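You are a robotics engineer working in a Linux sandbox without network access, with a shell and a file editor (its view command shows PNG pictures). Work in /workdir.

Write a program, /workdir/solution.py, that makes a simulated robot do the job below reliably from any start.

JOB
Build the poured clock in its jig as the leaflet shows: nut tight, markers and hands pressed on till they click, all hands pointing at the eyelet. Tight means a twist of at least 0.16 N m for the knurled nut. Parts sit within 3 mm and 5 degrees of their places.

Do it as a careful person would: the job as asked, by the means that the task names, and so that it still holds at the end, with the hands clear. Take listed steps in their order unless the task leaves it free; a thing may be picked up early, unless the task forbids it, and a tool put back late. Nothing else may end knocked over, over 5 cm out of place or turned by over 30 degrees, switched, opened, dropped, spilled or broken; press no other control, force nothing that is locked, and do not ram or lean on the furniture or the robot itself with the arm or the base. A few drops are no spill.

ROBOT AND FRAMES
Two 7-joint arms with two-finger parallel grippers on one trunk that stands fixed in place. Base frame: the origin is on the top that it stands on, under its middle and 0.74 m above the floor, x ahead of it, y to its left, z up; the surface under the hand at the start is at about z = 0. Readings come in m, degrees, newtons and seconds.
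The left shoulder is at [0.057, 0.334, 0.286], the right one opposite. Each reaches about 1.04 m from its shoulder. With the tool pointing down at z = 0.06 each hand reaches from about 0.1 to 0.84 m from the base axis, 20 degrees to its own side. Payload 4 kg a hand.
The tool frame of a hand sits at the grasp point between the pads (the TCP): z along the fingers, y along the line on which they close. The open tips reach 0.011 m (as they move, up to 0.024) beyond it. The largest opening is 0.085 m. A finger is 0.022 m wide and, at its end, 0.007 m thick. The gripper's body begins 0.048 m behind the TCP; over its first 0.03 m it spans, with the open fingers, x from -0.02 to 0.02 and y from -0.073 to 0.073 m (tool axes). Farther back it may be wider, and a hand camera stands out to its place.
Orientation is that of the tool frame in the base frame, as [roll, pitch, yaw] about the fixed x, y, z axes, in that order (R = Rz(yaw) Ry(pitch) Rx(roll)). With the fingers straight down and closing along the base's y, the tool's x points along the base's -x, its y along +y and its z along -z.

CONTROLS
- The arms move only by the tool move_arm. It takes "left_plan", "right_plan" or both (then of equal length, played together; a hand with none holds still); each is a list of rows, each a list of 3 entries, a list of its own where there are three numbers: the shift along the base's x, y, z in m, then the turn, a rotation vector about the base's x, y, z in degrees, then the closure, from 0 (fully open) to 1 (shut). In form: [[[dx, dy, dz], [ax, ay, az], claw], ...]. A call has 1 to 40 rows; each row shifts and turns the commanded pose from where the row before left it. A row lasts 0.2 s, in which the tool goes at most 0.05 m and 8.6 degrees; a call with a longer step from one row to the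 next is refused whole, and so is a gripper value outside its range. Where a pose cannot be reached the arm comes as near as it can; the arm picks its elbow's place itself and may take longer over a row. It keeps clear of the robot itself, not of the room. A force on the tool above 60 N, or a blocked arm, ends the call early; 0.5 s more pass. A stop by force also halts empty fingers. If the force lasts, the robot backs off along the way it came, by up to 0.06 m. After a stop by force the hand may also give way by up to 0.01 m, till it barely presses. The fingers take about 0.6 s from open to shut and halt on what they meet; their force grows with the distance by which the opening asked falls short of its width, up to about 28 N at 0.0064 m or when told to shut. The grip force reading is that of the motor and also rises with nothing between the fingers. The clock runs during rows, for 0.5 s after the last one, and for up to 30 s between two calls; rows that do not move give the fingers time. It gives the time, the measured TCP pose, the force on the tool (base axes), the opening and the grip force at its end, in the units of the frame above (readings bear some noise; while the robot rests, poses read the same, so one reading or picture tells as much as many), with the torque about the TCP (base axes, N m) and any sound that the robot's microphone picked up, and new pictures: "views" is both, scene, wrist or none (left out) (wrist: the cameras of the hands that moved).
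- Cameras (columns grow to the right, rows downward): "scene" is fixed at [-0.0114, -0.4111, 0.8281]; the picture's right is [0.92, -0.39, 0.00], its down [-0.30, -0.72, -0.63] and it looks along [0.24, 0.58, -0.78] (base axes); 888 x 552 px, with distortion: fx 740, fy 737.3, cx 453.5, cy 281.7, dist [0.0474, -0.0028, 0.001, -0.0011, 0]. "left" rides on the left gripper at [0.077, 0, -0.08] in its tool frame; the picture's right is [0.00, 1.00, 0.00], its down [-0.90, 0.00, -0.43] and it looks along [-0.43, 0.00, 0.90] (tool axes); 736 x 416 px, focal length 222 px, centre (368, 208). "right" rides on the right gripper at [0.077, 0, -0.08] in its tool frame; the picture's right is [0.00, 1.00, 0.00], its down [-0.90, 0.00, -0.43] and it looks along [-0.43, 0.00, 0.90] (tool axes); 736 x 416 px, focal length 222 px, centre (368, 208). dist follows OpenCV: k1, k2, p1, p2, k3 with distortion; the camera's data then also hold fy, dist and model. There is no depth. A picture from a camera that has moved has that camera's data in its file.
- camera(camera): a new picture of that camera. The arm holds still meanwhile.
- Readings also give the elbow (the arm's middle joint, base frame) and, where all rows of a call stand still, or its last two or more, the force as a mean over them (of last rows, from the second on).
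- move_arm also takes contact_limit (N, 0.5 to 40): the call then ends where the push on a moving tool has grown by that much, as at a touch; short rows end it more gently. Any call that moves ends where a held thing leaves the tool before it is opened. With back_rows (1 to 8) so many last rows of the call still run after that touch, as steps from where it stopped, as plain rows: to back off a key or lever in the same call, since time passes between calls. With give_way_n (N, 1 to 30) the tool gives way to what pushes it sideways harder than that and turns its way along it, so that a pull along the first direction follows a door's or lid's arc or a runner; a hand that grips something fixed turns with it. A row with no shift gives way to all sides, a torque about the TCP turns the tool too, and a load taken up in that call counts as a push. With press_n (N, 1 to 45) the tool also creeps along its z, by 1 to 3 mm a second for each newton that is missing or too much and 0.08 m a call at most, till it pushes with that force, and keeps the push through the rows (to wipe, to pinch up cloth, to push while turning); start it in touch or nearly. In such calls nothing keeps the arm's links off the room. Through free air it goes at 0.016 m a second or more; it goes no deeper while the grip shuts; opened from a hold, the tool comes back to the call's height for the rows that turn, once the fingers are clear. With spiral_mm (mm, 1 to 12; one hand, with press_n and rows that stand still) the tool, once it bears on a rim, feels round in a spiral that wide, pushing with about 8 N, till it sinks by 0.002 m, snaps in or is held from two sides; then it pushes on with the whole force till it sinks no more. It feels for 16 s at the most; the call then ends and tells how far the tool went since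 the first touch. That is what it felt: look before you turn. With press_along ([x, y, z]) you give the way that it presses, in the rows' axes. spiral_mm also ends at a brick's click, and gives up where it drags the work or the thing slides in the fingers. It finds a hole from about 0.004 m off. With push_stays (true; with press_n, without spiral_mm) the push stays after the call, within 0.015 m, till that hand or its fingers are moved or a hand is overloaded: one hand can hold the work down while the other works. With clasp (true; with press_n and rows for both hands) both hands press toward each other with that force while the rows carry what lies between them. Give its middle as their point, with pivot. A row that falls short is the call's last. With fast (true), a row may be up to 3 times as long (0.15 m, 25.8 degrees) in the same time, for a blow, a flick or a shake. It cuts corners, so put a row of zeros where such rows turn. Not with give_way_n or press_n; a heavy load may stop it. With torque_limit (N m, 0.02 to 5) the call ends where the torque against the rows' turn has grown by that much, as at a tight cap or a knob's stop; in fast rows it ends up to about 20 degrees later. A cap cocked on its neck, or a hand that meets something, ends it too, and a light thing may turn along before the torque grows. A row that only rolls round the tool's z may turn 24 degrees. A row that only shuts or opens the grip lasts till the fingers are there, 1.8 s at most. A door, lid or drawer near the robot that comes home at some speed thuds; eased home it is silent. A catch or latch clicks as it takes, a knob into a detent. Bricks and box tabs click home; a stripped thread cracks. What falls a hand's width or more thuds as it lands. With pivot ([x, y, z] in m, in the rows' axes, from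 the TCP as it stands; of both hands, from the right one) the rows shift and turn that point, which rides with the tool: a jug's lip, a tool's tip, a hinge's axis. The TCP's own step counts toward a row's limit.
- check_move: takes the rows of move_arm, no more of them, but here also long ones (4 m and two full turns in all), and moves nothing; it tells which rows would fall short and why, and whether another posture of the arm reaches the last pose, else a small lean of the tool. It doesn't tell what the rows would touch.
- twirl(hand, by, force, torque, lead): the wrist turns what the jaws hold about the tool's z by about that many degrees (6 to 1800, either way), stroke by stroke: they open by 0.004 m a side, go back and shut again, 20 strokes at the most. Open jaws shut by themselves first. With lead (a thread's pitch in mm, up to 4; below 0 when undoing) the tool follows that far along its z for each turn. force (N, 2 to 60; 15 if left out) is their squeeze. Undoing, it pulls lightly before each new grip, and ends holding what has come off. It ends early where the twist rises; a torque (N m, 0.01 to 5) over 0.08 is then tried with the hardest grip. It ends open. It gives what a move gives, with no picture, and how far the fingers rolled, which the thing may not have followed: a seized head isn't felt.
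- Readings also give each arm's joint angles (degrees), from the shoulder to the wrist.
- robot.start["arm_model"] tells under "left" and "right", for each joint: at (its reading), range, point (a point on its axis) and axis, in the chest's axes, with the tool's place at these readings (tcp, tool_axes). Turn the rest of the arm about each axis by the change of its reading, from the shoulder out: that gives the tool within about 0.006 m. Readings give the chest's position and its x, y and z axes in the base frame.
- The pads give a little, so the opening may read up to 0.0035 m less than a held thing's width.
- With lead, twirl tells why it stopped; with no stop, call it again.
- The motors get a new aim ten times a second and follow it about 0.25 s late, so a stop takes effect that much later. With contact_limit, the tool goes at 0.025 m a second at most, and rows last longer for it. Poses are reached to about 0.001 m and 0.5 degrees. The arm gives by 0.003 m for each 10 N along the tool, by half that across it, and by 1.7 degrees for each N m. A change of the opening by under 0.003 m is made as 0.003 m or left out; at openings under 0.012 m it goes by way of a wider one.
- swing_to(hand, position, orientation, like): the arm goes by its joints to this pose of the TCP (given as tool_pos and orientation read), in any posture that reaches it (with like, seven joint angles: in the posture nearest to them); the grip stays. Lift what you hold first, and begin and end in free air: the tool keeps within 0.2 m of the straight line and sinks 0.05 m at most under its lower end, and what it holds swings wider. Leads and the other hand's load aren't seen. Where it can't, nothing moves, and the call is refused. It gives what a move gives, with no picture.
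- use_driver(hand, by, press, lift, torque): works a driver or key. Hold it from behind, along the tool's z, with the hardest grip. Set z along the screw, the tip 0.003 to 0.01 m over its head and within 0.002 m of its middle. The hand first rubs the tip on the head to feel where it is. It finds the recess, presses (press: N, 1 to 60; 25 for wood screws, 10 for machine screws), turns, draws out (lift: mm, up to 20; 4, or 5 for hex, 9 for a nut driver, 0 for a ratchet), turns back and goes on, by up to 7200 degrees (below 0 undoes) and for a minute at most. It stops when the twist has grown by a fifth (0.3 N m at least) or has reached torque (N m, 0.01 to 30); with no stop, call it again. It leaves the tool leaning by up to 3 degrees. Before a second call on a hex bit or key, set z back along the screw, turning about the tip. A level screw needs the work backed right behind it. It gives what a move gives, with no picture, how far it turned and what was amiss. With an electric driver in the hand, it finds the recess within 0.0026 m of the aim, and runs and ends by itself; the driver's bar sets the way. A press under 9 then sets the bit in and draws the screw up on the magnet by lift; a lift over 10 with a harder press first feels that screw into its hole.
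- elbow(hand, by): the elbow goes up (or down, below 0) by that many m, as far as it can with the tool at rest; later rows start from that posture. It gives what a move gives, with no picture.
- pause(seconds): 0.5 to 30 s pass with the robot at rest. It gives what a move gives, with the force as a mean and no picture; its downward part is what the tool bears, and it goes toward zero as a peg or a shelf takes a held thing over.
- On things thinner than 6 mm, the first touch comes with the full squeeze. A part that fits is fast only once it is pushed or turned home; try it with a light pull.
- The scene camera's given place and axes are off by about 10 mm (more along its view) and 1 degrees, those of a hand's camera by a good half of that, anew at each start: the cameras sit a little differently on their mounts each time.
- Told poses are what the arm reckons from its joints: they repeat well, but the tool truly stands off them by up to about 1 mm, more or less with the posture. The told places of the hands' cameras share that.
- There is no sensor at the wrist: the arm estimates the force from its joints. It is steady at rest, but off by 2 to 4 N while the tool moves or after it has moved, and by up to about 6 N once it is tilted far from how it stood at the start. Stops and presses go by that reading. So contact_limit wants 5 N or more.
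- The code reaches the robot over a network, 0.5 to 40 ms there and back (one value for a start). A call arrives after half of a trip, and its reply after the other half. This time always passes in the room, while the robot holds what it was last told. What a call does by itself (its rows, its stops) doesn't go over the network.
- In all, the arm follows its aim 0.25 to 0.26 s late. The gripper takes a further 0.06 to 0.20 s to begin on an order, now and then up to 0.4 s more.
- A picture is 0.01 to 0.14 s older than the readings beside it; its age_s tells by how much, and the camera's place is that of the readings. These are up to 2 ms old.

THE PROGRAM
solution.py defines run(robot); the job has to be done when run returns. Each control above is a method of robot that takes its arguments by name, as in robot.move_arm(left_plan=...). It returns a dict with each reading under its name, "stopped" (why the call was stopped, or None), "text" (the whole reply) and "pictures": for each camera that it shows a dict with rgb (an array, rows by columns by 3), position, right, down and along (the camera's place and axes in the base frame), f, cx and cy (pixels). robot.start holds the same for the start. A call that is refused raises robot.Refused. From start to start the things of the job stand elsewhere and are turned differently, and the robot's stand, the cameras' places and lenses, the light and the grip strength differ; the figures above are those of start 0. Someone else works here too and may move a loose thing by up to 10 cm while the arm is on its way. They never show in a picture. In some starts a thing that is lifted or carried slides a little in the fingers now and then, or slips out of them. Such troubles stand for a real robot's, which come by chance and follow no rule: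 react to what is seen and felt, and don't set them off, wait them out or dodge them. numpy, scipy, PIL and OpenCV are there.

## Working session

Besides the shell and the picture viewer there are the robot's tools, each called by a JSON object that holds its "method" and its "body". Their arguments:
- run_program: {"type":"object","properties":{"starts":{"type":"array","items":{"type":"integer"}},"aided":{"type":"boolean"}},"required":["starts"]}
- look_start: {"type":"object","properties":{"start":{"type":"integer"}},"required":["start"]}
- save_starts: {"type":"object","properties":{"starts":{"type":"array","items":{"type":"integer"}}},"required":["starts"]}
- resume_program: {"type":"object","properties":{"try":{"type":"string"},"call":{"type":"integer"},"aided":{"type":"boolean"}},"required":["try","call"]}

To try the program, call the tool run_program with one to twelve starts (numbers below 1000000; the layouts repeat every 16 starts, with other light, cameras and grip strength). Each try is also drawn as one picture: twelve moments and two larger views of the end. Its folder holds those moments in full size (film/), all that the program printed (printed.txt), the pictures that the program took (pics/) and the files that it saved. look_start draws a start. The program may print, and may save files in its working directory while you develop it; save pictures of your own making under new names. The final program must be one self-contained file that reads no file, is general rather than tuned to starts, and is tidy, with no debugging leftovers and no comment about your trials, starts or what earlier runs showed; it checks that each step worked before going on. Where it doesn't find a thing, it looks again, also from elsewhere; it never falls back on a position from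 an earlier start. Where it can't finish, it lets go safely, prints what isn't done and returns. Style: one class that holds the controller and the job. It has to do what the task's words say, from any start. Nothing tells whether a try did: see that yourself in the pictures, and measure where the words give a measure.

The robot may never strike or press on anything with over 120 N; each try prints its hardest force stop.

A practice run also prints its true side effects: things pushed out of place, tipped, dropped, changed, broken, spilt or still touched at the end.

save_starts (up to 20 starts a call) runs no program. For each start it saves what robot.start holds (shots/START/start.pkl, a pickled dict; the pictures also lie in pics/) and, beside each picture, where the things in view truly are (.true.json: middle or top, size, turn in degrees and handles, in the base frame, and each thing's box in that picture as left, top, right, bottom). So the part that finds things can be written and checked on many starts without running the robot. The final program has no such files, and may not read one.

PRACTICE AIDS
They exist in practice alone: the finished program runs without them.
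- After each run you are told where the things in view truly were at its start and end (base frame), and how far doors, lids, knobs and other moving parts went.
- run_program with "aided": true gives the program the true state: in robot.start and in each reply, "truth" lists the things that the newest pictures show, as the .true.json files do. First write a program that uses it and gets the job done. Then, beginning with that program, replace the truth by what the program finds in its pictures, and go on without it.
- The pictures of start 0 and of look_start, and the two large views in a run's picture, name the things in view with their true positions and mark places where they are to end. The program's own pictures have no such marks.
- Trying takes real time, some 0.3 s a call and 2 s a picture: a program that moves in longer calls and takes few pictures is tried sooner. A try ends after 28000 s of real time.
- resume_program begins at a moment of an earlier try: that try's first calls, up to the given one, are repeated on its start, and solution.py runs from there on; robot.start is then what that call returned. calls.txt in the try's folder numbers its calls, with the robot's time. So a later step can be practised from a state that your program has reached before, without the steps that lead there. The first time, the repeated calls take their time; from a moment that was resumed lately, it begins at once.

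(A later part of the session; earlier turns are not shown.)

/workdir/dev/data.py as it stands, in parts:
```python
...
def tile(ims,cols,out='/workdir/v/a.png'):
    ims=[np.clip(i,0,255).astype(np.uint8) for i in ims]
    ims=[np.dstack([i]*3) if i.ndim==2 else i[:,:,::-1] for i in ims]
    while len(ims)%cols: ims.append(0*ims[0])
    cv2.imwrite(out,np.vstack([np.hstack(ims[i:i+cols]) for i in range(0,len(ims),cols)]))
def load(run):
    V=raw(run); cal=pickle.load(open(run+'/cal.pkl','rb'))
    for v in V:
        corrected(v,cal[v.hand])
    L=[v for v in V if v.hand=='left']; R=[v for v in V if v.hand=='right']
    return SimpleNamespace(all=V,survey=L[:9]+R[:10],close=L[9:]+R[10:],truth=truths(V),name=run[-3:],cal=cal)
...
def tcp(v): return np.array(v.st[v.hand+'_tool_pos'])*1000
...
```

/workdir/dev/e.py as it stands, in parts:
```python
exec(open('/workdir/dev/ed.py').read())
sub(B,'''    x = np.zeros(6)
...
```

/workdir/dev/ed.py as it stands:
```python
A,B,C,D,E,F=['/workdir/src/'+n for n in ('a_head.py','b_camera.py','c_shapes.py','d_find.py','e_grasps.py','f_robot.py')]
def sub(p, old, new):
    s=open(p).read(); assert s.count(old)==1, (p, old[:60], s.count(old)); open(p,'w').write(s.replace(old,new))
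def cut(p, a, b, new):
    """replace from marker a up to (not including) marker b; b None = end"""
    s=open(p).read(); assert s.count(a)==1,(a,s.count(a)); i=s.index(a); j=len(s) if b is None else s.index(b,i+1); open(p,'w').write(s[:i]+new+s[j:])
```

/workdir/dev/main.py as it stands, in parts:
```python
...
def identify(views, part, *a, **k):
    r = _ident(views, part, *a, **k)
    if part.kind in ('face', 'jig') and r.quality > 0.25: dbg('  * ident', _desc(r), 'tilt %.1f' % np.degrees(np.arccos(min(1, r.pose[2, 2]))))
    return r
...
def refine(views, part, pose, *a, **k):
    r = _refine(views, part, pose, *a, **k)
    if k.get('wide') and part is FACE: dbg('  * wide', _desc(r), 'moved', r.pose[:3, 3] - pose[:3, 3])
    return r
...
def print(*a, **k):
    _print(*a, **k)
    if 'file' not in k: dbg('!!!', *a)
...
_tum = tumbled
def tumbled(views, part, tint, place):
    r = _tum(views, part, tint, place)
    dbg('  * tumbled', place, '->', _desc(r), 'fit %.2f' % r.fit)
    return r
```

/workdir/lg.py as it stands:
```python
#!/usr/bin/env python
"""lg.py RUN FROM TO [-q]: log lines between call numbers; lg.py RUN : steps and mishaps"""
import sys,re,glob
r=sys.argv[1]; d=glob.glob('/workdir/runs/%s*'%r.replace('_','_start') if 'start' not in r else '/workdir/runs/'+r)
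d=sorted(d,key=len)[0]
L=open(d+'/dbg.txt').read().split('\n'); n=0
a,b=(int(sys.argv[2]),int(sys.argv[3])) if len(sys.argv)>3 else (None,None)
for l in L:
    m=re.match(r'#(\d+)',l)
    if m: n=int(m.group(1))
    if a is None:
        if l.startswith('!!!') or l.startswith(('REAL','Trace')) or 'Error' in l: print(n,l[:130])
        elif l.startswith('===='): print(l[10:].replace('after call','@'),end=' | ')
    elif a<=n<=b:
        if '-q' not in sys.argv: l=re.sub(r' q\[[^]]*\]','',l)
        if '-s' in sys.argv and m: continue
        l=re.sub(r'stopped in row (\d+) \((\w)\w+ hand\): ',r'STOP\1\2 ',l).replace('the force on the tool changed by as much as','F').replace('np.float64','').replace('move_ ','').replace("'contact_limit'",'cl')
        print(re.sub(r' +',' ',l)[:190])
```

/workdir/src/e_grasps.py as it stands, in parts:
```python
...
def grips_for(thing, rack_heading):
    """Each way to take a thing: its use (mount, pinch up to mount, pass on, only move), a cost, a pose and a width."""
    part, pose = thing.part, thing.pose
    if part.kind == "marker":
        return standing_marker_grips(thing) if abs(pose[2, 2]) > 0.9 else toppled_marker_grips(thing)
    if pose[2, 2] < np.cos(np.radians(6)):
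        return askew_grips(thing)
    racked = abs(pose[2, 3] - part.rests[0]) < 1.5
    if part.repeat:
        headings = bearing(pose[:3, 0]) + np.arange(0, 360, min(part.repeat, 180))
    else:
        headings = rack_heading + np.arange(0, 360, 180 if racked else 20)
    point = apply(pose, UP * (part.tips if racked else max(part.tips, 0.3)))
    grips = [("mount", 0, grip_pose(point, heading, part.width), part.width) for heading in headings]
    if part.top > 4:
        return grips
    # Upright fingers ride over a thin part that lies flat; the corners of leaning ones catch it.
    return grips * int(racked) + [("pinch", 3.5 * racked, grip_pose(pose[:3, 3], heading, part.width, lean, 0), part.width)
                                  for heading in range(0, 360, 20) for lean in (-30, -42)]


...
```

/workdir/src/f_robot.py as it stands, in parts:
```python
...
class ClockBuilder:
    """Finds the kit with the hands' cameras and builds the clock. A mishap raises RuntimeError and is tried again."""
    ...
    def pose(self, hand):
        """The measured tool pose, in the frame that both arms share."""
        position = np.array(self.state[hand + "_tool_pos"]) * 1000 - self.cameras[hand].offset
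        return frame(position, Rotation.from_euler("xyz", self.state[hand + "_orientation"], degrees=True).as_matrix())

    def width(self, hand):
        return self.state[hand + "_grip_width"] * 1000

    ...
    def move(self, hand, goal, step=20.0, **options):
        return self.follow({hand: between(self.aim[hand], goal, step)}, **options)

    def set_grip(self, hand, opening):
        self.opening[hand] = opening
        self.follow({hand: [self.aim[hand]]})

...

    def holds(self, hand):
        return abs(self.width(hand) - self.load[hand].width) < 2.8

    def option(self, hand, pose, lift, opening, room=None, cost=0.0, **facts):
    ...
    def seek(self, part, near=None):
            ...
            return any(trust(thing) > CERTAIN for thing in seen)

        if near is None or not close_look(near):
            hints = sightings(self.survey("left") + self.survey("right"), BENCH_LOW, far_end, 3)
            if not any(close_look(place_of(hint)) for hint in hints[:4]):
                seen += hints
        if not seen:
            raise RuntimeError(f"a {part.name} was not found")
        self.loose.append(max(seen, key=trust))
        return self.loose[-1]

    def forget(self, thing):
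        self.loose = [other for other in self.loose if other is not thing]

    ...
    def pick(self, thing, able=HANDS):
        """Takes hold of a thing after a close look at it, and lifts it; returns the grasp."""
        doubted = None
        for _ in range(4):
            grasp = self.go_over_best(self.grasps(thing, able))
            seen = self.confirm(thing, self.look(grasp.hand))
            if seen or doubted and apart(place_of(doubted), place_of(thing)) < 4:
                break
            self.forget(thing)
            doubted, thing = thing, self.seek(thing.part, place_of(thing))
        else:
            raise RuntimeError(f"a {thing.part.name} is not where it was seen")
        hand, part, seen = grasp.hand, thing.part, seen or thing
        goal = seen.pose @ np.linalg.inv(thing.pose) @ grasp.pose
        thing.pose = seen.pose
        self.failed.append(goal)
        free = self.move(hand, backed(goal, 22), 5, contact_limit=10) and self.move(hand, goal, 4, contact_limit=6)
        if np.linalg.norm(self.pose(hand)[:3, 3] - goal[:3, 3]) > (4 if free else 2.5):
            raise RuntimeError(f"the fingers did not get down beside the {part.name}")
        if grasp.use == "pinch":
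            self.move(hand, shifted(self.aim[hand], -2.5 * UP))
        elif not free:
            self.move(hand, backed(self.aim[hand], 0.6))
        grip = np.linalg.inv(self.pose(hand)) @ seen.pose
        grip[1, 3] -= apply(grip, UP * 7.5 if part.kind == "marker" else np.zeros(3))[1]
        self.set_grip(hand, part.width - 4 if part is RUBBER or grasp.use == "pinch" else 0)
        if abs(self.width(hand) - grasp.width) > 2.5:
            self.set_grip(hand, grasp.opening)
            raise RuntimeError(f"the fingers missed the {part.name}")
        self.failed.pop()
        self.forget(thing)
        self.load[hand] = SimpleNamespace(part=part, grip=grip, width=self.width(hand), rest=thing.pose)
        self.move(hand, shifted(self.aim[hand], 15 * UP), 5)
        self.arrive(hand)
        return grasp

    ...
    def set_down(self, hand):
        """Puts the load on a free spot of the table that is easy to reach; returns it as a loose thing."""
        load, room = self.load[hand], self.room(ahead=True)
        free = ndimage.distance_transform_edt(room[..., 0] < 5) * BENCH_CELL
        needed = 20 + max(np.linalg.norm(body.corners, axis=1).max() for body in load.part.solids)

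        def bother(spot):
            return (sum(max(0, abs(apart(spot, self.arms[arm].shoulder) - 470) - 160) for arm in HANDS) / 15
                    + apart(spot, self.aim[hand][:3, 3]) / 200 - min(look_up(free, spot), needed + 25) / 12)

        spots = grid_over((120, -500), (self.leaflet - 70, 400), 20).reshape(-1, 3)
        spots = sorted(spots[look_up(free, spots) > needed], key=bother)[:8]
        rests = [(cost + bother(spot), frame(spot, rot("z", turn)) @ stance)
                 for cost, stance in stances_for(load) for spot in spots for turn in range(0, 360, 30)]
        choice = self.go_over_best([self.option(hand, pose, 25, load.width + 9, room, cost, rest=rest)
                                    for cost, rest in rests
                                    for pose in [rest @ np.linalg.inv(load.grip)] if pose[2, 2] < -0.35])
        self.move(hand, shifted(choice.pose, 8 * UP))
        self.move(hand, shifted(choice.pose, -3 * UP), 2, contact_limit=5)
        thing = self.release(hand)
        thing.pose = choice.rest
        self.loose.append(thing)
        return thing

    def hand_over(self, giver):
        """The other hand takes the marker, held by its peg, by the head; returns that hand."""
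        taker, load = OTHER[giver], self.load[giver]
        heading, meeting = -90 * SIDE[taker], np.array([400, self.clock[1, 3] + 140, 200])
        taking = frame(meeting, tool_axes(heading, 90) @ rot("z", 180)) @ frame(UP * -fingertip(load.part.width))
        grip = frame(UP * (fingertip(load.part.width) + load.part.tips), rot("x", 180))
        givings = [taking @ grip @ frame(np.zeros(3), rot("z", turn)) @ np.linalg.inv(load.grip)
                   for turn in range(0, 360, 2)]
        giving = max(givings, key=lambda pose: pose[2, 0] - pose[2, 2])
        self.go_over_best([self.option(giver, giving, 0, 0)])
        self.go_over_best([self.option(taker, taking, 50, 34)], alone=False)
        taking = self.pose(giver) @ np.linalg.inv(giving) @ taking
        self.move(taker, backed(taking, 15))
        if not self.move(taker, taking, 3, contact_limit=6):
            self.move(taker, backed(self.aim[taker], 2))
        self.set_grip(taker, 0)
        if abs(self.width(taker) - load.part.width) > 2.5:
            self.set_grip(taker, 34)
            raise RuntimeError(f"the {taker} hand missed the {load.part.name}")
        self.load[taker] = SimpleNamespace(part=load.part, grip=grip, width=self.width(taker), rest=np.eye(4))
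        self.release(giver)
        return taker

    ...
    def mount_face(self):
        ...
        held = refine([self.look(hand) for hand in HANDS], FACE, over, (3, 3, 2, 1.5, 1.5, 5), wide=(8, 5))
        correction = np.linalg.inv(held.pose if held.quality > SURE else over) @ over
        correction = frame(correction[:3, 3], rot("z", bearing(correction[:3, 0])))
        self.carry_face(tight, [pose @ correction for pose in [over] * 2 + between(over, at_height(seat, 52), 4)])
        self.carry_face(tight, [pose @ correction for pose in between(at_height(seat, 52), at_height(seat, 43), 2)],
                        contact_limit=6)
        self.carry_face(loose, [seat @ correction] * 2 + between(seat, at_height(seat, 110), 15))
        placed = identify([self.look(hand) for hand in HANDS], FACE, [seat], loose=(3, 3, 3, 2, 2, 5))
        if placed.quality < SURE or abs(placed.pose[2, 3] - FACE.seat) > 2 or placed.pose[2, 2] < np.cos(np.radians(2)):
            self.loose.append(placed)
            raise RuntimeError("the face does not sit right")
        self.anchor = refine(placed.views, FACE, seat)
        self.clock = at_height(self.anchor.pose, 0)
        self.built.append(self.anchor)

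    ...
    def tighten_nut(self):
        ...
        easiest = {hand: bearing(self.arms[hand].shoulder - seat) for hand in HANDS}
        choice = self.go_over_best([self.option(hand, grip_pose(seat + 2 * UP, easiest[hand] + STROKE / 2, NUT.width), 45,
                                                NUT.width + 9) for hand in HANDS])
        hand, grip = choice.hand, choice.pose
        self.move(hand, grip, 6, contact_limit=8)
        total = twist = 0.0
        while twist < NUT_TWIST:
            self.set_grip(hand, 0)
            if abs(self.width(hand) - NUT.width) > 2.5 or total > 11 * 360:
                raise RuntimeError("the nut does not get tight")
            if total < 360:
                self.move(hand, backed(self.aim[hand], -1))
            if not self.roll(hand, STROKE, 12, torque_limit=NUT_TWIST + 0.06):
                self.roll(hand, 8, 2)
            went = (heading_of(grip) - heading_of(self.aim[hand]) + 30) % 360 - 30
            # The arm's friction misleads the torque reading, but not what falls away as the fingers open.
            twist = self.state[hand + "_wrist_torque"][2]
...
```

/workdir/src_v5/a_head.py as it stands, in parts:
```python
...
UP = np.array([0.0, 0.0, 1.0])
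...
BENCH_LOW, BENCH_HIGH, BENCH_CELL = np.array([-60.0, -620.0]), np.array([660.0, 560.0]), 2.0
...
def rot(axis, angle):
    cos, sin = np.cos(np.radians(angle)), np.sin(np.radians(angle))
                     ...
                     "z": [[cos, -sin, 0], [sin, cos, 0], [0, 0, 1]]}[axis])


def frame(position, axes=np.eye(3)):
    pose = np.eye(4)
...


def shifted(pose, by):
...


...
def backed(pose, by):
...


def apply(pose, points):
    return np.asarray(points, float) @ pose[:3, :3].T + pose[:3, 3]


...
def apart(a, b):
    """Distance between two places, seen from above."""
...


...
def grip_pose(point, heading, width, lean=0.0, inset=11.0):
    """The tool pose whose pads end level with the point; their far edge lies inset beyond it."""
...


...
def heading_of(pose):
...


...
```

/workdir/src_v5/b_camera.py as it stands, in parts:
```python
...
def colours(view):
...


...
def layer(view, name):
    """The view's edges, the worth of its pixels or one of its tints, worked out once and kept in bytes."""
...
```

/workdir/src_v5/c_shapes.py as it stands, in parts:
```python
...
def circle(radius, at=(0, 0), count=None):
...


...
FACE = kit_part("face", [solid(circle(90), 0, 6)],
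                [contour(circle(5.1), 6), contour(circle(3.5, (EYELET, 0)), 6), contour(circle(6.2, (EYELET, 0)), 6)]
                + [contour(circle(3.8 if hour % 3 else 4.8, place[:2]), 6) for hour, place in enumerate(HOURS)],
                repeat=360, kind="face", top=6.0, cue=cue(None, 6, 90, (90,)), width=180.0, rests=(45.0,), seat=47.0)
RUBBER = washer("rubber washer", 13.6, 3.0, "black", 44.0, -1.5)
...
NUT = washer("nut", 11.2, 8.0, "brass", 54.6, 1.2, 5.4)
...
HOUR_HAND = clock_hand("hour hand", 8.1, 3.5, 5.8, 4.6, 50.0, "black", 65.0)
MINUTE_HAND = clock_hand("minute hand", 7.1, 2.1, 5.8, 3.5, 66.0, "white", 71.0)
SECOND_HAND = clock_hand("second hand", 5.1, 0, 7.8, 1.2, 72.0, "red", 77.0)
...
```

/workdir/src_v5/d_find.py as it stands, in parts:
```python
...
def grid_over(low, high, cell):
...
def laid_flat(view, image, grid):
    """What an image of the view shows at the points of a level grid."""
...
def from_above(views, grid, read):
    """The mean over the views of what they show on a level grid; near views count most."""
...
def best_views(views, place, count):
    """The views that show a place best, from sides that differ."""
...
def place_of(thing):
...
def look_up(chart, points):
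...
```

View /workdir/runs/041_start75/film.png

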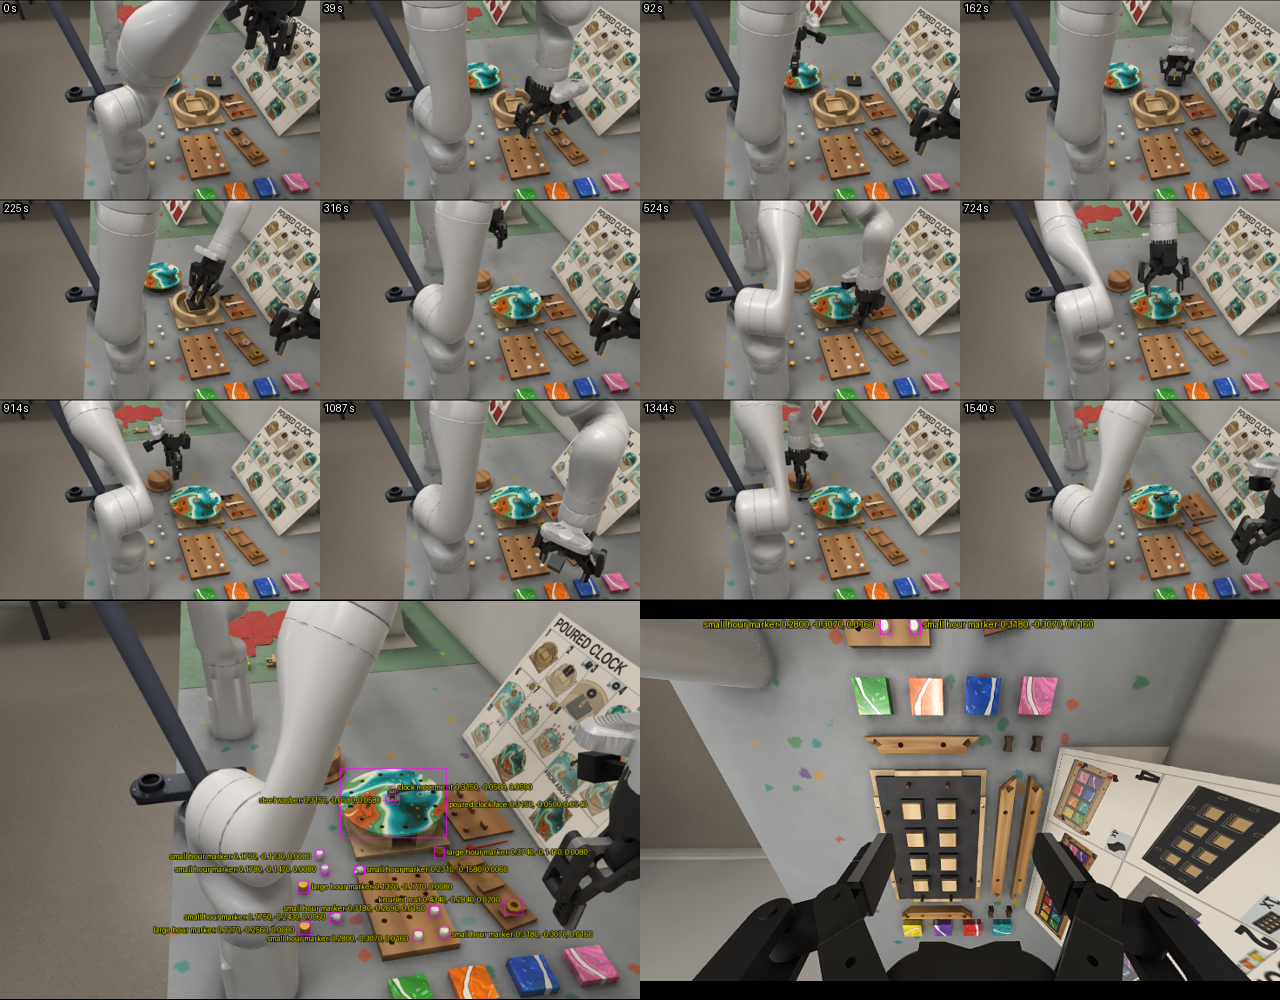

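```bash
cd /workdir && ./lg.py 041_75 826 940 | cut -c1-170 | grep -v "cam \|over right \[\|over left \[" | head -120
```

```text
#826 t1383 r [349.5 -89.8 137.8] [-180 0 1] w23.9 F[-0.1 0.5 0.1] 
 * over right mount [349.2 -89.9 77.7] h-179 lean0 cost0.3
 * confirm hour hand [349.2 -89.9 53. ] ax[ 0. -0. 1.] yaw0.8 q0.61 -> (array([ 0.2, -0.4, 0. ]), (0.73)) 
#828 t1385 r [349.5 -90.2 98.9] [-180 0 0] w23.9 F[-0.1 -0.5 -0.5] {cl: 10} 
#829 t1387 r [349.2 -90.4 76.9] [180 0 0] w23.9 F[ 0.2 -1. 0. ] {cl: 6} 
#830 t1388 r [349.3 -90.4 76.8] [180 0 1] w16.3 F[ 0.3 -1.1 -0.3] 
#831 t1389 r [349.3 -90.3 92.4] [180 0 1] w16.3 F[ 0.4 -1.3 -0.5] 
 * picked hour hand mount w16.3 force 28.5
#833 t1391 r [314.2 -49.6 118.3] [180 0 0] w16.3 F[ 0.6 -0.5 -0.9] 
 * held hour hand d [0. 0. 0.] dyaw 1.0 q0.61 at [314.5 -49.7 97.3] 
 * lineup shift [-0.1 -1.7] meas-aim [-0.1 0. -0.4]
#835 t1392 r [314.4 -51.4 109.3] [180 0 0] w16.3 F[-0.2 -0.1 -0.1] 
#836 t1394 r [314.1 -50.7 94.7] [180 0 0] w16.3 F[-0.7 0.2 1. ] {cl: 6.0} ['STOP8r F was asked; the commanded pose now l']
 * short 5.8 () False
#837 t1401 r [315.3 -49.2 89.1] [-180 0 0] w16.3 F[-0.1 -0.9 1. ] {'press_n': 8, 'spiral_mm': 3, 'press_along': [0, 0, -1]} ['the right tool went since the first touch: [
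#838 t1401 r [315.3 -49.1 88.9] [-180 0 0] w16.3 F[-0.7 -1.6 4.5] {cl: 6.0} 
 * short 0.0 () False
#839 t1403 r [315.3 -49.3 87.4] [-180 0 0] w16.3 F[-2.5 -4.2 16.7] ['heard: snap']
#840 t1404 r [315.2 -49.3 87.5] [-180 0 0] w16.3 F[-0.2 -1.5 2.6] 
 * push right 18 True base [ 1. 2. -1.4]
#841 t1405 r [315.2 -49.3 87.3] [-180 0 0] w25.5 F[ 0.2 -0.9 -0.6] 
#842 t1406 r [315.1 -49.2 147.5] [-180 0 0] w25.5 F[-1.8 0.8 -0.4] 
==== step 9 minute hand after call 842 t=1406
#844 t1408 r [435.5 -53.4 97.7] [180 0 5] w22.8 F[-0.1 0. 0.4] 
 * over right mount [435.1 -52.9 38.7] h-175 lean0 cost0.0
 * confirm minute hand [435.1 -52.9 14. ] ax[0. 0. 1.] yaw4.7 q0.75 -> (array([-0.5, -0.6, -0. ]), (0.85)) 
#846 t1410 r [434.2 -54. 60.7] [180 0 5] w22.8 F[-0.5 -0.7 -0.1] {cl: 10} 
#847 t1412 r [434.8 -53.7 37.9] [180 0 5] w22.8 F[-0.3 -0.9 -0.1] {cl: 6} 
#848 t1414 r [434.7 -53.7 37.8] [180 0 5] w14.0 F[-0.4 -0.9 -0.1] 
#849 t1415 r [434.4 -54.1 53.4] [180 0 5] w14.0 F[-0.6 -0.4 0. ] 
 * picked minute hand mount w14.0 force 28.7
#851 t1417 r [331. -42.9 105.1] [180 -8 0] w14.0 F[ 0.2 -1.4 0.2] 
 * DROP jig minute hand [334.7 -42.4 81.5]
#852 t1418 r [331.4 -42.4 105.1] [-180 -8 0] w39.1 F[ 0.1 -1.3 0. ] 
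#853 t1419 r [331.2 -42.6 145.3] [180 -8 0] w39.1 F[-0.5 1.1 0. ] 
#854 t1420 r [331.3 -42.6 145.1] [180 -8 0] w0.0 F[-0.4 1.4 0.1] 
!!! Trying again: the minute hand left the fingers.
#855 t1422 r [324.1 -42.4 194.3] [180 -8 0] w0.0 F[ 0. -0.2 0.5] 
#857 t1428 r [331.1 -42.5 139.3] [-180 0 167] w85.1 F[ 0.2 -0.1 -0.4] 
#860 t1430 r [331.1 -42.5 139.5] [180 0 87] w85.1 F[0.1 0.6 0.7] 
#863 t1434 r [331.5 -42.2 139.2] [180 0 7] w85.1 F[-0.5 -0.3 -0.2] 
#866 t1441 r [331.8 -42.5 139.4] [-180 0 -73] w85.1 F[-1. 0.5 -0.4] 
 * seek minute hand [334.6 -25.2 53. ] ax[ 0. -0. 1.] yaw-12.8 q0.60 
#869 t1447 r [335.3 -24.6 137.4] [180 0 -13] w22.3 F[-0.4 -0.3 0.4] 
 * over right mount [334.6 -25.2 77.7] h-193 lean0 cost13.6
 * confirm minute hand [334.6 -25.2 53. ] ax[ 0. -0. 1.] yaw-12.8 q0.60 -> (array([ 0.3, -0.5, -0. ]), (0.8)) 
#871 t1449 r [334.6 -25.8 97.8] [180 0 -12] w22.3 F[0.4 0.9 0.9] {cl: 10} 
#872 t1450 r [334.7 -25.3 93.2] [180 0 -12] w22.8 F[0. 0.2 2.1] {cl: 6} ['STOP4r F was asked; the commanded pose now l']
!!! Trying again: the fingers did not get down beside the minute hand.
#873 t1452 r [334.8 -25.4 143.1] [-180 0 -12] w22.3 F[-0.2 -0.1 -0.5] 
#875 t1453 r [334.7 -26.3 136.9] [180 0 -12] w22.3 F[-0.2 -0.4 0. ] 
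 * over right mount [334.9 -25.7 77.7] h-192 lean0 cost18.6
 * confirm minute hand [334.9 -25.7 53. ] ax[ 0. -0. 1.] yaw-12.1 q0.60 -> (array([ 0.3, 0.3, -0. ]), (0.81)) 
#877 t1455 r [334.7 -25.6 98.9] [180 0 -13] w22.3 F[-0.3 0. -1.4] {cl: 10} 
#878 t1456 r [335.2 -24.6 91.8] [180 0 -13] w22.3 F[ 0.1 -1.1 -1.2] {cl: 6} ['STOP4r F was asked; the commanded pose now l']
!!! Trying again: the fingers did not get down beside the minute hand.
#879 t1458 r [335. -25.2 142.1] [180 0 -13] w22.3 F[ 0.2 -0.8 -0.1] 
#881 t1459 r [335.2 -25.8 137.5] [180 0 -13] w22.3 F[-0.6 -0.9 -0.2] 
 * over right mount [335.2 -25.4 77.7] h-193 lean0 cost21.6
 * confirm minute hand [335.2 -25.4 53. ] ax[ 0. -0. 1.] yaw-12.6 q0.60 -> (array([-0.3, -1. , 0. ]), (0.74)) 
#883 t1461 r [334.8 -26.6 98.8] [180 0 -13] w22.3 F[-0.1 0.3 0.4] {cl: 10} 
#884 t1462 r [334.4 -26.4 91.4] [180 0 -13] w22.3 F[-1.1 -0.5 -1.2] {cl: 6} ['STOP4r F was asked; the commanded pose now l']
!!! Trying again: the fingers did not get down beside the minute hand.
#885 t1464 r [335.3 -26.4 142.7] [-180 0 -13] w22.3 F[-0.4 -0.2 -0.1] 
#887 t1465 r [334.8 -26.4 137.7] [-180 0 -13] w22.3 F[-0.7 -0.2 0.2] 
 * over right mount [334.9 -26.4 77.7] h-193 lean0 cost27.8
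 * confirm minute hand [334.9 -26.4 53. ] ax[ 0. -0. 1.] yaw-12.9 q0.60 -> (array([-3.1, 1.6, 0. ]), (0.8)) 
#889 t1467 r [331.3 -25.4 98.8] [-180 0 -13] w22.3 F[-0.1 -0.6 -0.9] {cl: 10} 
#890 t1468 r [331.7 -24.7 94. ] [180 0 -13] w22.8 F[-0.9 -0.4 -0.2] {cl: 6} ['STOP4r F was asked; the commanded pose now l']
!!! FAILED STEP the fingers did not get down beside the minute hand
#891 t1470 r [331.2 -25.7 143.9] [-180 0 -13] w22.3 F[ 0.1 -0.3 -1. ] 
==== step 10 second hand after call 891 t=1470
#893 t1472 r [438.9 -99. 98.1] [-180 0 5] w18.4 F[-0.2 -0.4 -0.6] 
 * over right mount [439. -98.7 38.8] h-175 lean0 cost0.1
 * confirm second hand [439. -98.7 14. ] ax[-0. -0. 1.] yaw5.3 q0.67 -> (array([-0.5, -0.5, -0. ]), (0.79)) 
#895 t1474 r [438.6 -98.8 60.2] [180 0 4] w18.4 F[-0.6 -0.4 -0.3] {cl: 10} 
#896 t1476 r [438.7 -98.6 37.8] [180 0 4] w18.4 F[-0.3 0.1 -0.5] {cl: 6} 
#897 t1477 r [438.7 -98.5 38. ] [180 0 4] w12.0 F[-0.3 0.1 -0.2] 
#898 t1478 r [438.9 -99. 53.5] [180 0 4] w12.0 F[-0.6 1.1 -0.3] 
 * picked second hand mount w12.0 force 28.7
#899 t1478 r [ 433.8 -101.8 53.5] [180 0 4] w12.0 F[-0.6 0.6 0. ] 
 * DROP here second hand [ 433.7 -102.4 53.8]
#900 t1480 r [ 433.9 -101.8 53.5] [180 0 4] w36.8 F[-0.6 0.6 0. ] 
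#901 t1481 r [ 433.5 -101.4 94.1] [180 0 4] w36.8 F[-0.1 0.2 0.2] 
#902 t1482 r [ 433.6 -101.8 93.3] [180 0 4] w0.0 F[-0.3 0. 0. ] 
!!! Trying again: the second hand left the fingers.
#903 t1483 r [ 434. -102.3 143.8] [180 0 4] w0.0 F[-0.1 -0.7 -0.7] 
#905 t1489 r [ 434.1 -101.5 140.8] [-180 0 152] w85.1 F[-1.3 -0.1 -0.5] 
#908 t1492 r [ 434. -101.8 140.9] [-180 0 71] w85.1 F[-0.7 0.8 -0.3] 
#911 t1495 r [ 433.3 -101.9 139.4] [180 0 -8] w85.1 F[-0.4 -0.6 -0.4] 
#914 t1503 r [ 433.4 -101.5 139.4] [180 0 -88] w85.1 F[ 0.1 0.5 -0.3] 
 * seek second hand [ 427. -141.7 -0. ] ax[0. 0. 1.] yaw6.3 q0.53 
#917 t1508 r [ 427.5 -141.9 84.4] [180 0 6] w18.4 F[-0.8 1.4 0.5] 
 * over right mount [ 427. -141.7 24.8] h-174 lean0 cost17.4
 * confirm second hand [ 427. -141.7 -0. ] ax[0. 0. 1.] yaw6.3 q0.53 -> (array([ 1.5, 0.2, -0. ]), (0.79)) 
#919 t1510 r [ 429. -142. 46.7] [180 0 7] w18.4 F[-0.9 0.2 0.3] {cl: 10} 
#920 t1512 r [ 429.1 -141.9 31.9] [180 0 7] w18.4 F[-0.9 -0.6 0.9] {cl: 6} ['STOP6r F was asked; the commanded pose now l']
!!! Trying again: the fingers did not get down beside the second hand.
#921 t1513 r [ 428.7 -142.1 82.5] [-180 0 7] w18.4 F[-0.1 0.1 -0.5] 
#923 t1514 r [ 429.3 -141. 84. ] [-180 0 7] w18.4 F[-0.2 0.1 -0.8] 
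 * over right mount [ 428.4 -141.5 24.8] h-173 lean0 cost20.9
 * confirm second hand [ 428.4 -141.5 -0. ] ax[0. 0. 1.] yaw6.7 q0.53 -> (array([ 0.3, -0.3, 0. ]), (0.79)) 
#925 t1516 r [ 428.9 -142.1 46.5] [-180 0 7] w18.4 F[-0.4 0.4 -0.4] {cl: 10} 
#926 t1518 r [ 428.8 -141.9 31.9] [180 0 7] w18.4 F[-0.5 0.8 0.6] {cl: 6} ['STOP6r F was asked; the commanded pose now l']
!!! Trying again: the fingers did not get down beside the second hand.
#927 t1520 r [ 428.2 -142.2 82.3] [-180 0 7] w18.4 F[-0.1 -0.3 0.4] 
#929 t1520 r [ 429. -141.9 83.6] [180 0 7] w18.4 F[-0.5 -0.2 0.4] 
 * over right mount [ 428.8 -141.8 24.8] h-173 lean0 cost25.1
 * confirm second hand [ 428.8 -141.8 -0. ] ax[0. 0. 1.] yaw7.1 q0.53 -> (array([ 0. , -0.2, -0. ]), (0.78)) 
#931 t1523 r [ 428.8 -142.3 46.1] [180 0 7] w18.4 F[ 0.3 1.1 -0.4] {cl: 10} 
#932 t1524 r [ 428.8 -141.5 31.9] [180 0 7] w18.4 F[ 0.4 -0.5 0.9] {cl: 6} ['STOP6r F was asked; the commanded pose now l']
!!! Trying again: the fingers did not get down beside the second hand.
#933 t1526 r [ 428.8 -142. 81.5] [180 0 7] w18.4 F[-0.2 -0.8 -0.7] 
#935 t1527 r [ 428.8 -141.9 84.5] [180 0 7] w18.4 F[ 0.8 -0.9 -0.3] 
 * over right mount [ 428.8 -141.9 24.8] h-173 lean0 cost29.5
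 * confirm second hand [ 428.8 -141.9 -0. ] ax[0. 0. 1.] yaw7.3 q0.53 -> (array([-1. , 0.3, 0. ]), (0.74)) 
#937 t1529 r [ 427.5 -142.2 45.3] [180 0 7] w18.4 F[-0.4 -1.5 -0.2] {cl: 10} 
#938 t1531 r [ 428.9 -142.6 31.9] [180 0 7] w18.4 F[-1.6 -0.2 0.6] {cl: 6} ['STOP6r F was asked; the commanded pose now l']
!!! FAILED STEP the fingers did not get down beside the second hand
#939 t1532 r [ 427.9 -142.2 82.1] [180 0 7] w18.4 F[-1.3 -0.1 0. ] 
```

```bash
cd /workdir && cat dev/data.py && cat dev/t_free.py | head -40
```

```text
import pickle,glob,os,sys,time
for f in sorted(glob.glob('/workdir/src/*.py')): exec(compile(open(f).read(),f,'exec'))
np.set_printoptions(precision=2,suppress=True,linewidth=170)
RUNS=sorted(glob.glob('/workdir/runs/019_*'))
def raw(run):
    V=[]
    files=sorted([f for f in glob.glob(run+'/pics/*.png') if not os.path.basename(f).startswith('000')],key=lambda f:int(os.path.basename(f).split('_')[0]))
    P=pickle.load(open(run+'/log.pkl','rb')); files=files[-len(P):]
    for p,f in zip(P,files):
        p['rgb']=cv2.imread(f)[:,:,::-1]
        h=p['hand']; st=p['st']; v=view_from(p,SimpleNamespace(mount=np.eye(4),offset=np.zeros(3),grey=np.full(3,128.)),frame(np.array(st[h+'_tool_pos'])*1000,Rotation.from_euler('xyz',st[h+'_orientation'],degrees=True).as_matrix()),st[h+'_grip_width']*1000); v.hand=p['hand']; v.truth=p['truth']; v.st=p['st']; v.n=p['n']; V.append(v)
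    return V
def truths(V):
    T=[]
    for v in V:
        for t in v.truth or []:
            c=np.array(t['centre'])*1000
            if not any(u['name']==t['name'] and np.linalg.norm(u['c']-c)<4 for u in T): T.append(dict(t,c=c))
    return T
def tile(ims,cols,out='/workdir/v/a.png'):
    ims=[np.clip(i,0,255).astype(np.uint8) for i in ims]
    ims=[np.dstack([i]*3) if i.ndim==2 else i[:,:,::-1] for i in ims]
    while len(ims)%cols: ims.append(0*ims[0])
    cv2.imwrite(out,np.vstack([np.hstack(ims[i:i+cols]) for i in range(0,len(ims),cols)]))
def load(run):
    V=raw(run); cal=pickle.load(open(run+'/cal.pkl','rb'))
    for v in V:
        corrected(v,cal[v.hand])
    L=[v for v in V if v.hand=='left']; R=[v for v in V if v.hand=='right']
    return SimpleNamespace(all=V,survey=L[:9]+R[:10],close=L[9:]+R[10:],truth=truths(V),name=run[-3:],cal=cal)
def crop(v,p,half=30,z=3):
    c=project(v,p); M=np.array([[z,0,half*z-c[0]*z],[0,z,half*z-c[1]*z]],float)
    return cv2.warpAffine(colours(v),M,(2*half*z,2*half*z),flags=cv2.INTER_CUBIC),M
def tcp(v): return np.array(v.st[v.hand+'_tool_pos'])*1000
if os.path.exists('/workdir/v/a.png'): os.remove('/workdir/v/a.png')

def draw(v,f,half=30,z=3,col=(255,0,255)):
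    im,M=crop(v,f.place+UP*f.part.top/2,half,z); im=np.clip(im,0,255).astype(np.uint8)
    for u in projected_edges(v,f.part,f.pose)[1]@M[:,:2].T+M[:,2]: cv2.circle(im,tuple(np.round(u*16).astype(int)),12,col,-1,cv2.LINE_AA,4)
    return im
import sys,re
exec(open('/workdir/dev/data.py').read())
P={p.name:p for p in (RUBBER,STEEL,NUT,HOUR_HAND,MINUTE_HAND,SECOND_HAND)}
for d in sorted(sum((glob.glob('/workdir/runs/%s*'%a.replace('_','_start')) for a in sys.argv[1:]),[])):
    V=load(d).all; n=0; out=[]
    for l in open(d+'/dbg.txt'):
        m=re.match(r'#(\d+)',l)
        if m: n=int(m.group(1))
        m=re.match(r'  \* seek (\w+(?: \w+)?) \[(.*?)\] ax\[(.*?)\] yaw(\S+) q(\S+)',l)
        if m and m.group(1) in P:
            part=P[m.group(1)]; p=np.array(m.group(2).split(),float)
            if float(m.group(3).split()[2])<0.99: continue
            W=best_views([v for v in V if v.n<=n][-4:],p,4)
            if not W: continue
            pose=frame(p,rot('z',float(m.group(4))))
            a=refine(W,part,pose); b=refine(W,part,pose,(3,3,4,10,10,5),wide=(5,4))
            t=re.search(r'TRUE \[(.*?)\] tilt(\d+)',l)
            out.append('%s z%.0f>%.1f t%.0f q%.2f>%.2f'%(part.name[:3],p[2],b.pose[2,3],np.degrees(np.arccos(min(1,b.pose[2,2]))),a.quality,b.quality)+(' T%s/%s'%(t.group(1).split()[2],t.group(2)) if t else ''))
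    print(d[-2:],' | '.join(out))
```

```bash
cd /workdir && cat > dev/t_facez.py <<'E'
import sys
exec(open('/workdir/dev/data.py').read())
V=load('/workdir/runs/041_start75').all
seat=frame([314.6,-49.7,47],rot('z',-0.4))
for v in V:
    if v.n>175 and v.hand=='right' and apart(tcp(v),seat[:3,3])<130:
        f=identify([v],FACE,[seat,shifted(seat,4*UP)],loose=(3,3,3,2,2,5),wide=(5,))
        print(v.n,f.pose[:3,3],'tilt %.1f q%.2f'%(np.degrees(np.arccos(min(1,f.pose[2,2]))),f.quality))
E
python dev/t_facez.py | awk 'NR%2==0'
```

```text
346 [313.96 -50.72  46.77] tilt 0.2 q0.85
363 [314.43 -50.56  46.64] tilt 0.3 q0.82
374 [314.36 -51.19  46.5 ] tilt 0.1 q0.83
380 [314.48 -50.59  46.89] tilt 0.1 q0.87
479 [314.42 -51.23  46.43] tilt 0.1 q0.89
491 [314.88 -51.22  46.74] tilt 0.1 q0.79
532 [314.32 -51.08  46.67] tilt 0.1 q0.79
538 [314.6  -50.9   46.47] tilt 0.0 q0.88
544 [314.09 -51.64  46.36] tilt 0.1 q0.84
555 [314.53 -50.97  46.66] tilt 0.1 q0.85
561 [314.25 -51.05  46.26] tilt 0.1 q0.80
567 [314.74 -51.46  46.72] tilt 0.1 q0.86
573 [314.75 -50.88  46.73] tilt 0.2 q0.81
579 [314.47 -51.56  46.37] tilt 0.2 q0.85
619 [314.41 -51.26  46.61] tilt 0.1 q0.85
639 [314.65 -51.71  46.75] tilt 0.0 q0.86
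709 [314.27 -51.35  46.45] tilt 0.1 q0.87
729 [314.68 -51.82  46.52] tilt 0.1 q0.88
815 [314.26 -51.02  46.72] tilt 0.2 q0.83
821 [314.46 -51.08  46.47] tilt 0.0 q0.81
827 [314.42 -51.43  46.47] tilt 0.0 q0.80
845 [315.68 -49.95  46.98] tilt 0.2 q0.78
861 [315.22 -49.97  46.47] tilt 0.2 q0.85
867 [315.01 -50.31  46.42] tilt 0.0 q0.87
876 [315.3  -50.25  46.17] tilt 0.0 q0.83
888 [315.03 -50.6   50.67] tilt 3.0 q0.77
915 [314.34 -50.28  50.64] tilt 3.1 q0.80
```

```bash
cd /workdir && rm -rf src_v6 && cp -r src src_v6 && python - <<'E'
exec(open('dev/ed.py').read())
sub(E,"for lean in (-30, -42)]","for lean in (-38, -46)]")
sub(E,"np.cos(np.radians(6)):","np.cos(np.radians(11)):")
sub(E,"""    if part.top > 4:
        return grips
""","""    if part.kind == "hand":
        length, blade = part.solids[1].corners.max(0) * [1, 2]
        grips += [("move", 4 + along / 50, grip_pose(apply(pose, [along, 0, 0.5]), heading, blade), blade)
                  for along in np.arange(part.width / 2 + 12, length - 2 * blade, 8) for heading in headings]
    if part.top > 4:
        return grips
""")
sub(D,'''def tumbled(views, part, tint, place):''','''def settled(found):
    """A sighting of a flat part, tilted or raised if its edges clearly say that it rests on something."""
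    free = refine(found.views, found.part, found.pose, (3, 3, 4, 12, 12, 5), wide=(5, 4))
    differs = askew(free.pose) or abs(place_of(free) - place_of(found))[2] > 2.5
    return free if differs and free.quality > found.quality + 0.05 else found


def tumbled(views, part, tint, place):''')
sub(E,"if pose[2, 2] < np.cos(np.radians(11)):","if askew(pose):")
sub(A,'''def apply(pose, points):''','''def askew(pose, angle=11.0):
    return pose[2, 2] < np.cos(np.radians(angle))


def apply(pose, points):''')
sub(F,"placed.pose[2, 2] < np.cos(np.radians(2)):","askew(placed.pose, 2):")
sub(F,'''        self.loose.append(max(seen, key=trust))
        return self.loose[-1]
''','''        found = max(seen, key=trust)
        self.loose.append(settled(found) if part.kind in ("washer", "hand") else found)
        return self.loose[-1]
''')
cut(F,'''        self.failed.append(goal)
''','''        self.load[hand] = SimpleNamespace(part=part, grip=grip, width''','''        self.forget(thing)
        self.failed.append(goal)
        self.lost.append((part, place_of(thing)))
        free = self.move(hand, backed(goal, 22), 5, contact_limit=10) and self.move(hand, goal, 4, contact_limit=6)
        if np.linalg.norm(self.pose(hand)[:3, 3] - goal[:3, 3]) > (4 if free else 2.5):
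            raise RuntimeError(f"the fingers did not get down beside the {part.name}")
        if grasp.use == "pinch":
            self.move(hand, shifted(self.aim[hand], -2.5 * UP))
        elif not free:
            self.move(hand, backed(self.aim[hand], 0.6))
        grip = np.linalg.inv(self.pose(hand)) @ seen.pose
        grip[1, 3] -= apply(grip, UP * 7.5 if part.kind == "marker" else np.zeros(3))[1]
        self.set_grip(hand, part.width - 4 if part is RUBBER or grasp.use == "pinch" else 0)
        if not self.grips(hand, grasp.width, 2.5):
            self.set_grip(hand, grasp.opening)
            raise RuntimeError(f"the fingers missed the {part.name}")
        self.failed.pop()
        self.lost.pop()
''')
sub(F,'''    def holds(self, hand):
        return abs(self.width(hand) - self.load[hand].width) < 2.8
''','''    def grips(self, hand, width, tolerance):
        """Whether the fingers have halted on something about that wide."""
        return max(0.4 * width, width - tolerance) < self.width(hand) < width + tolerance

    def holds(self, hand):
        return self.grips(hand, self.load[hand].width, 2.8)
''')
sub(F,"if abs(self.width(taker) - load.part.width) > 2.5:","if not self.grips(taker, load.part.width, 2.5):")
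sub(F,"if abs(self.width(hand) - NUT.width) > 2.5 or total","if not self.grips(hand, NUT.width, 2.5) or total")
sub(F,'''        thing.pose = choice.rest
''','''        rights_itself = load.part.kind != "marker" and not askew(choice.rest, 50)
        thing.pose = frame(choice.rest[:3, 3] * [1, 1, 0], rot("z", heading_of(choice.rest))) if rights_itself else choice.rest
''')
E
python - <<'E'
exec(open('/workdir/dev/data.py').read())
for h in (HOUR_HAND,MINUTE_HAND,SECOND_HAND):
    g=grips_for(SimpleNamespace(part=h,pose=np.eye(4)),0)
    print(h.name,[(u,round(c,1),p[:3,3].round(1).tolist(),w) for u,c,p,w in g][::2])
print(heading_of(frame([0,0,0],rot('z',30))))
E
```

```text
hour hand [('mount', 0, [0.0, 0.0, 24.7], 16.2), ('move', np.float64(4.4), [20.1, 0.0, 24.8], np.float64(9.2)), ('move', np.float64(4.6), [28.1, 0.0, 24.8], np.float64(9.2))]
minute hand [('mount', 0, [0.0, 0.0, 24.7], 14.2), ('move', np.float64(4.4), [19.1, 0.0, 24.8], np.float64(7.0)), ('move', np.float64(4.5), [27.1, 0.0, 24.8], np.float64(7.0)), ('move', np.float64(4.7), [35.1, 0.0, 24.8], np.float64(7.0)), ('move', np.float64(4.9), [43.1, 0.0, 24.8], np.float64(7.0)), ('move', np.float64(5.0), [51.1, 0.0, 24.8], np.float64(7.0))]
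second hand [('mount', 0, [0.0, 0.0, 24.8], 10.2), ('move', np.float64(4.3), [17.1, 0.0, 24.7], np.float64(2.4)), ('move', np.float64(4.5), [25.1, 0.0, 24.7], np.float64(2.4)), ('move', np.float64(4.7), [33.1, 0.0, 24.7], np.float64(2.4)), ('move', np.float64(4.8), [41.1, 0.0, 24.7], np.float64(2.4)), ('move', np.float64(5.0), [49.1, 0.0, 24.7], np.float64(2.4)), ('move', np.float64(5.1), [57.1, 0.0, 24.7], np.float64(2.4)), ('move', np.float64(5.3), [65.1, 0.0, 24.7], np.float64(2.4))]
30.000000000000014
```

```bash
cd /workdir && cat > dev/t_spots.py <<'E'
import sys
exec(open('/workdir/dev/data.py').read())
ims=[]
for f in sorted(glob.glob('/workdir/runs/036_*/state20.pkl')):
    d=pickle.load(open(f,'rb')); b=ClockBuilder.__new__(ClockBuilder); b.__dict__.update(d)
    room=b.room(ahead=True)
    free = ndimage.distance_transform_edt(room[..., 0] < 5) * BENCH_CELL
    spots = grid_over((120, -500), (b.leaflet - 70, 400), 20).reshape(-1, 3)
    v=look_up(free,spots); i=v.argmax()
    print(f[-22:-12],'max free %.0f at'%v.max(),spots[i],[(int((v>n).sum())) for n in (60,70,86,92)])
    ims.append(np.clip(room[::-1,::-1,0]*4,0,255)[::2,::2])
tile(ims,4)
E
python dev/t_spots.py
```

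```text
36_start47 max free 92 at [120. 200.   0.] [33, 9, 1, 1]
36_start50 max free 129 at [400. 360.   0.] [140, 104, 56, 39]
36_start52 max free 116 at [120. 180.   0.] [111, 71, 35, 17]
36_start53 max free 142 at [360. 300.   0.] [183, 142, 81, 71]
36_start54 max free 188 at [340. 240.   0.] [290, 250, 179, 155]
36_start55 max free 118 at [380. 380.   0.] [129, 86, 32, 25]
36_start56 max free 134 at [120. 160.   0.] [105, 71, 26, 17]
36_start57 max free 115 at [400. 380.   0.] [113, 78, 38, 24]
36_start58 max free 134 at [400. 300.   0.] [160, 119, 71, 58]
36_start60 max free 132 at [240. 340.   0.] [170, 127, 66, 56]
```

View /workdir/v/a.png

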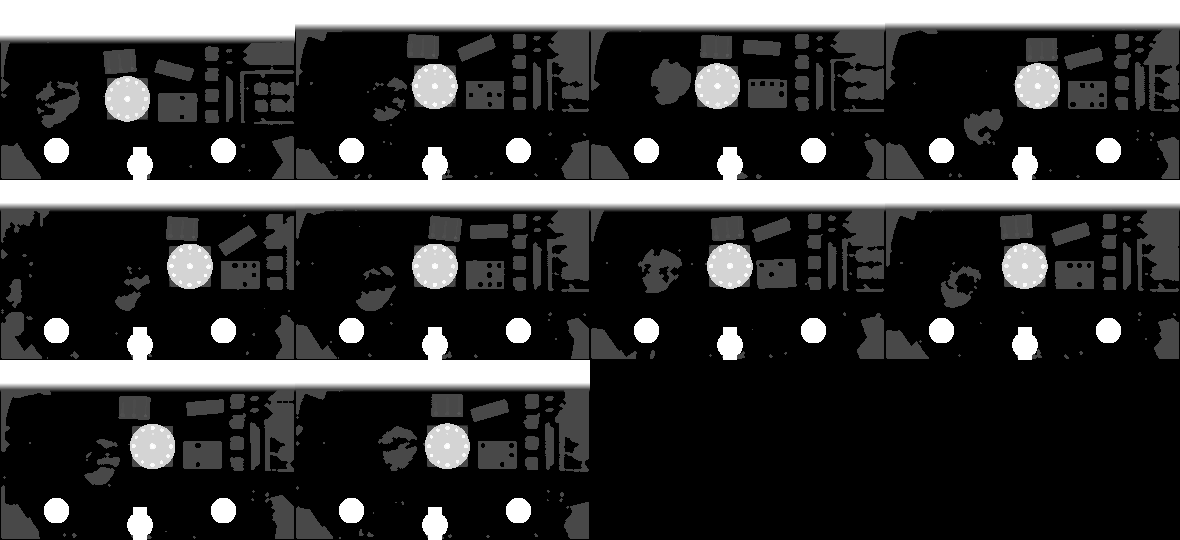

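```bash
cd /workdir && cat > dev/t_clut.py <<'E'
import sys
exec(open('/workdir/dev/data.py').read())
ims=[]
for run in ('036_start54','036_start57'):
    d=pickle.load(open('/workdir/runs/%s/state1.pkl'%run,'rb')); b=ClockBuilder.__new__(ClockBuilder); b.__dict__.update(d)
    V=[v for v in load('/workdir/runs/'+run).all if v.n<=101]
    g=grid_over(BENCH_LOW,BENCH_HIGH,1.0)+UP*3
    im=from_above(V,g,lambda v: laid_flat(v,colours(v),g)).astype(np.uint8)
    def over(im,m,col):
        m=cv2.warpAffine(m.astype(np.uint8),np.array([[2,0,0],[0,2,0]],float),im.shape[1::-1],flags=cv2.INTER_NEAREST)
        c,_=cv2.findContours(m,cv2.RETR_LIST,cv2.CHAIN_APPROX_NONE); cv2.drawContours(im,c,-1,col,1)
    im=np.ascontiguousarray(im)
    over(im,b.clutter,(255,0,255))
    grid = grid_over(BENCH_LOW, BENCH_HIGH, BENCH_CELL) + 3 * UP
    through = sum(laid_flat(view, layer(view, "table") * (layer(view, "worth") > 0.03), grid) for view in V)
    over(im,ndimage.binary_opening(ndimage.binary_closing(through<1.3,iterations=2),iterations=2),(0,255,0))
    ims.append(im[::-1,::-1][130:600,250:1100])
tile(ims,1)
E
python dev/t_clut.py
```

```text
(no output)
```

View /workdir/v/a.png

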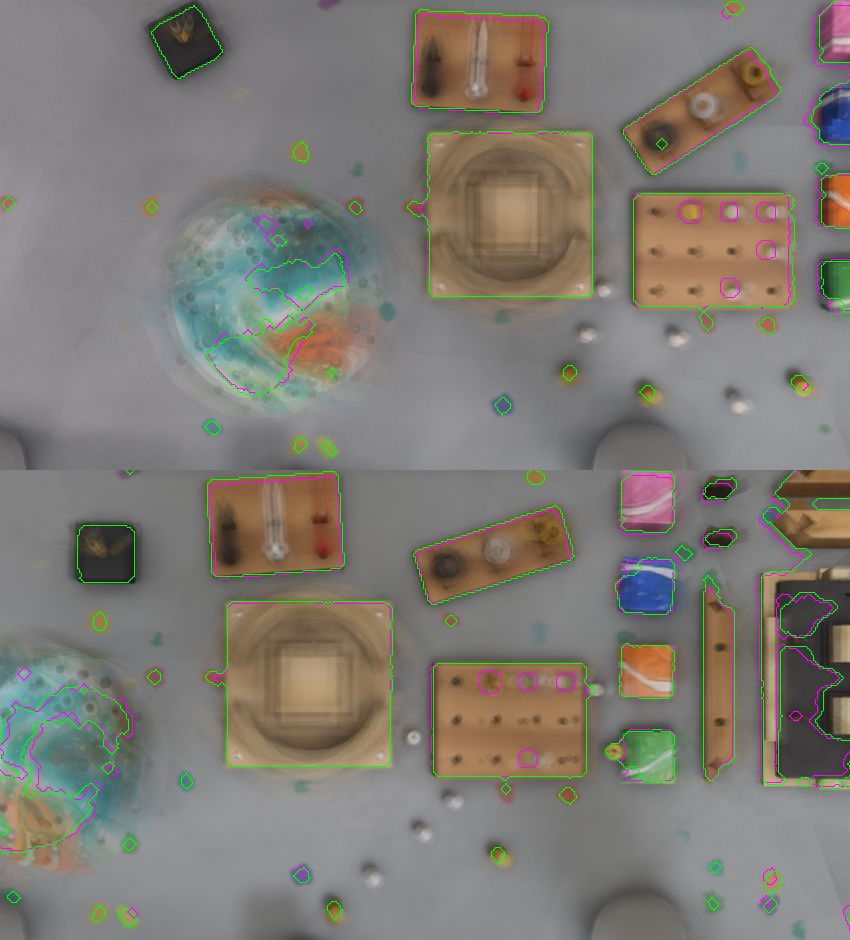

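```bash
cd /workdir && cat > dev/t_ped.py <<'E'
import sys
exec(open('/workdir/dev/data.py').read())
ims=[]
for run,c in (('041_start75',(219.2,139.7)),):
    V=[v for v in load('/workdir/runs/'+run).all if v.n>200]
    V=best_views(V,np.r_[c,45],4)
    for v in V:
        for z in (45,0):
            g=grid_over(np.array(c)-80,np.array(c)+80,0.67)+UP*z
            im=np.clip(laid_flat(v,colours(v),g),0,255).astype(np.uint8)
            for r in (40,50): cv2.circle(im,(120,120),int(r*1.5),(255,0,255),1)
            ims.append(im)
tile(ims,4)
E
python dev/t_ped.py
```

```text
(no output)
```

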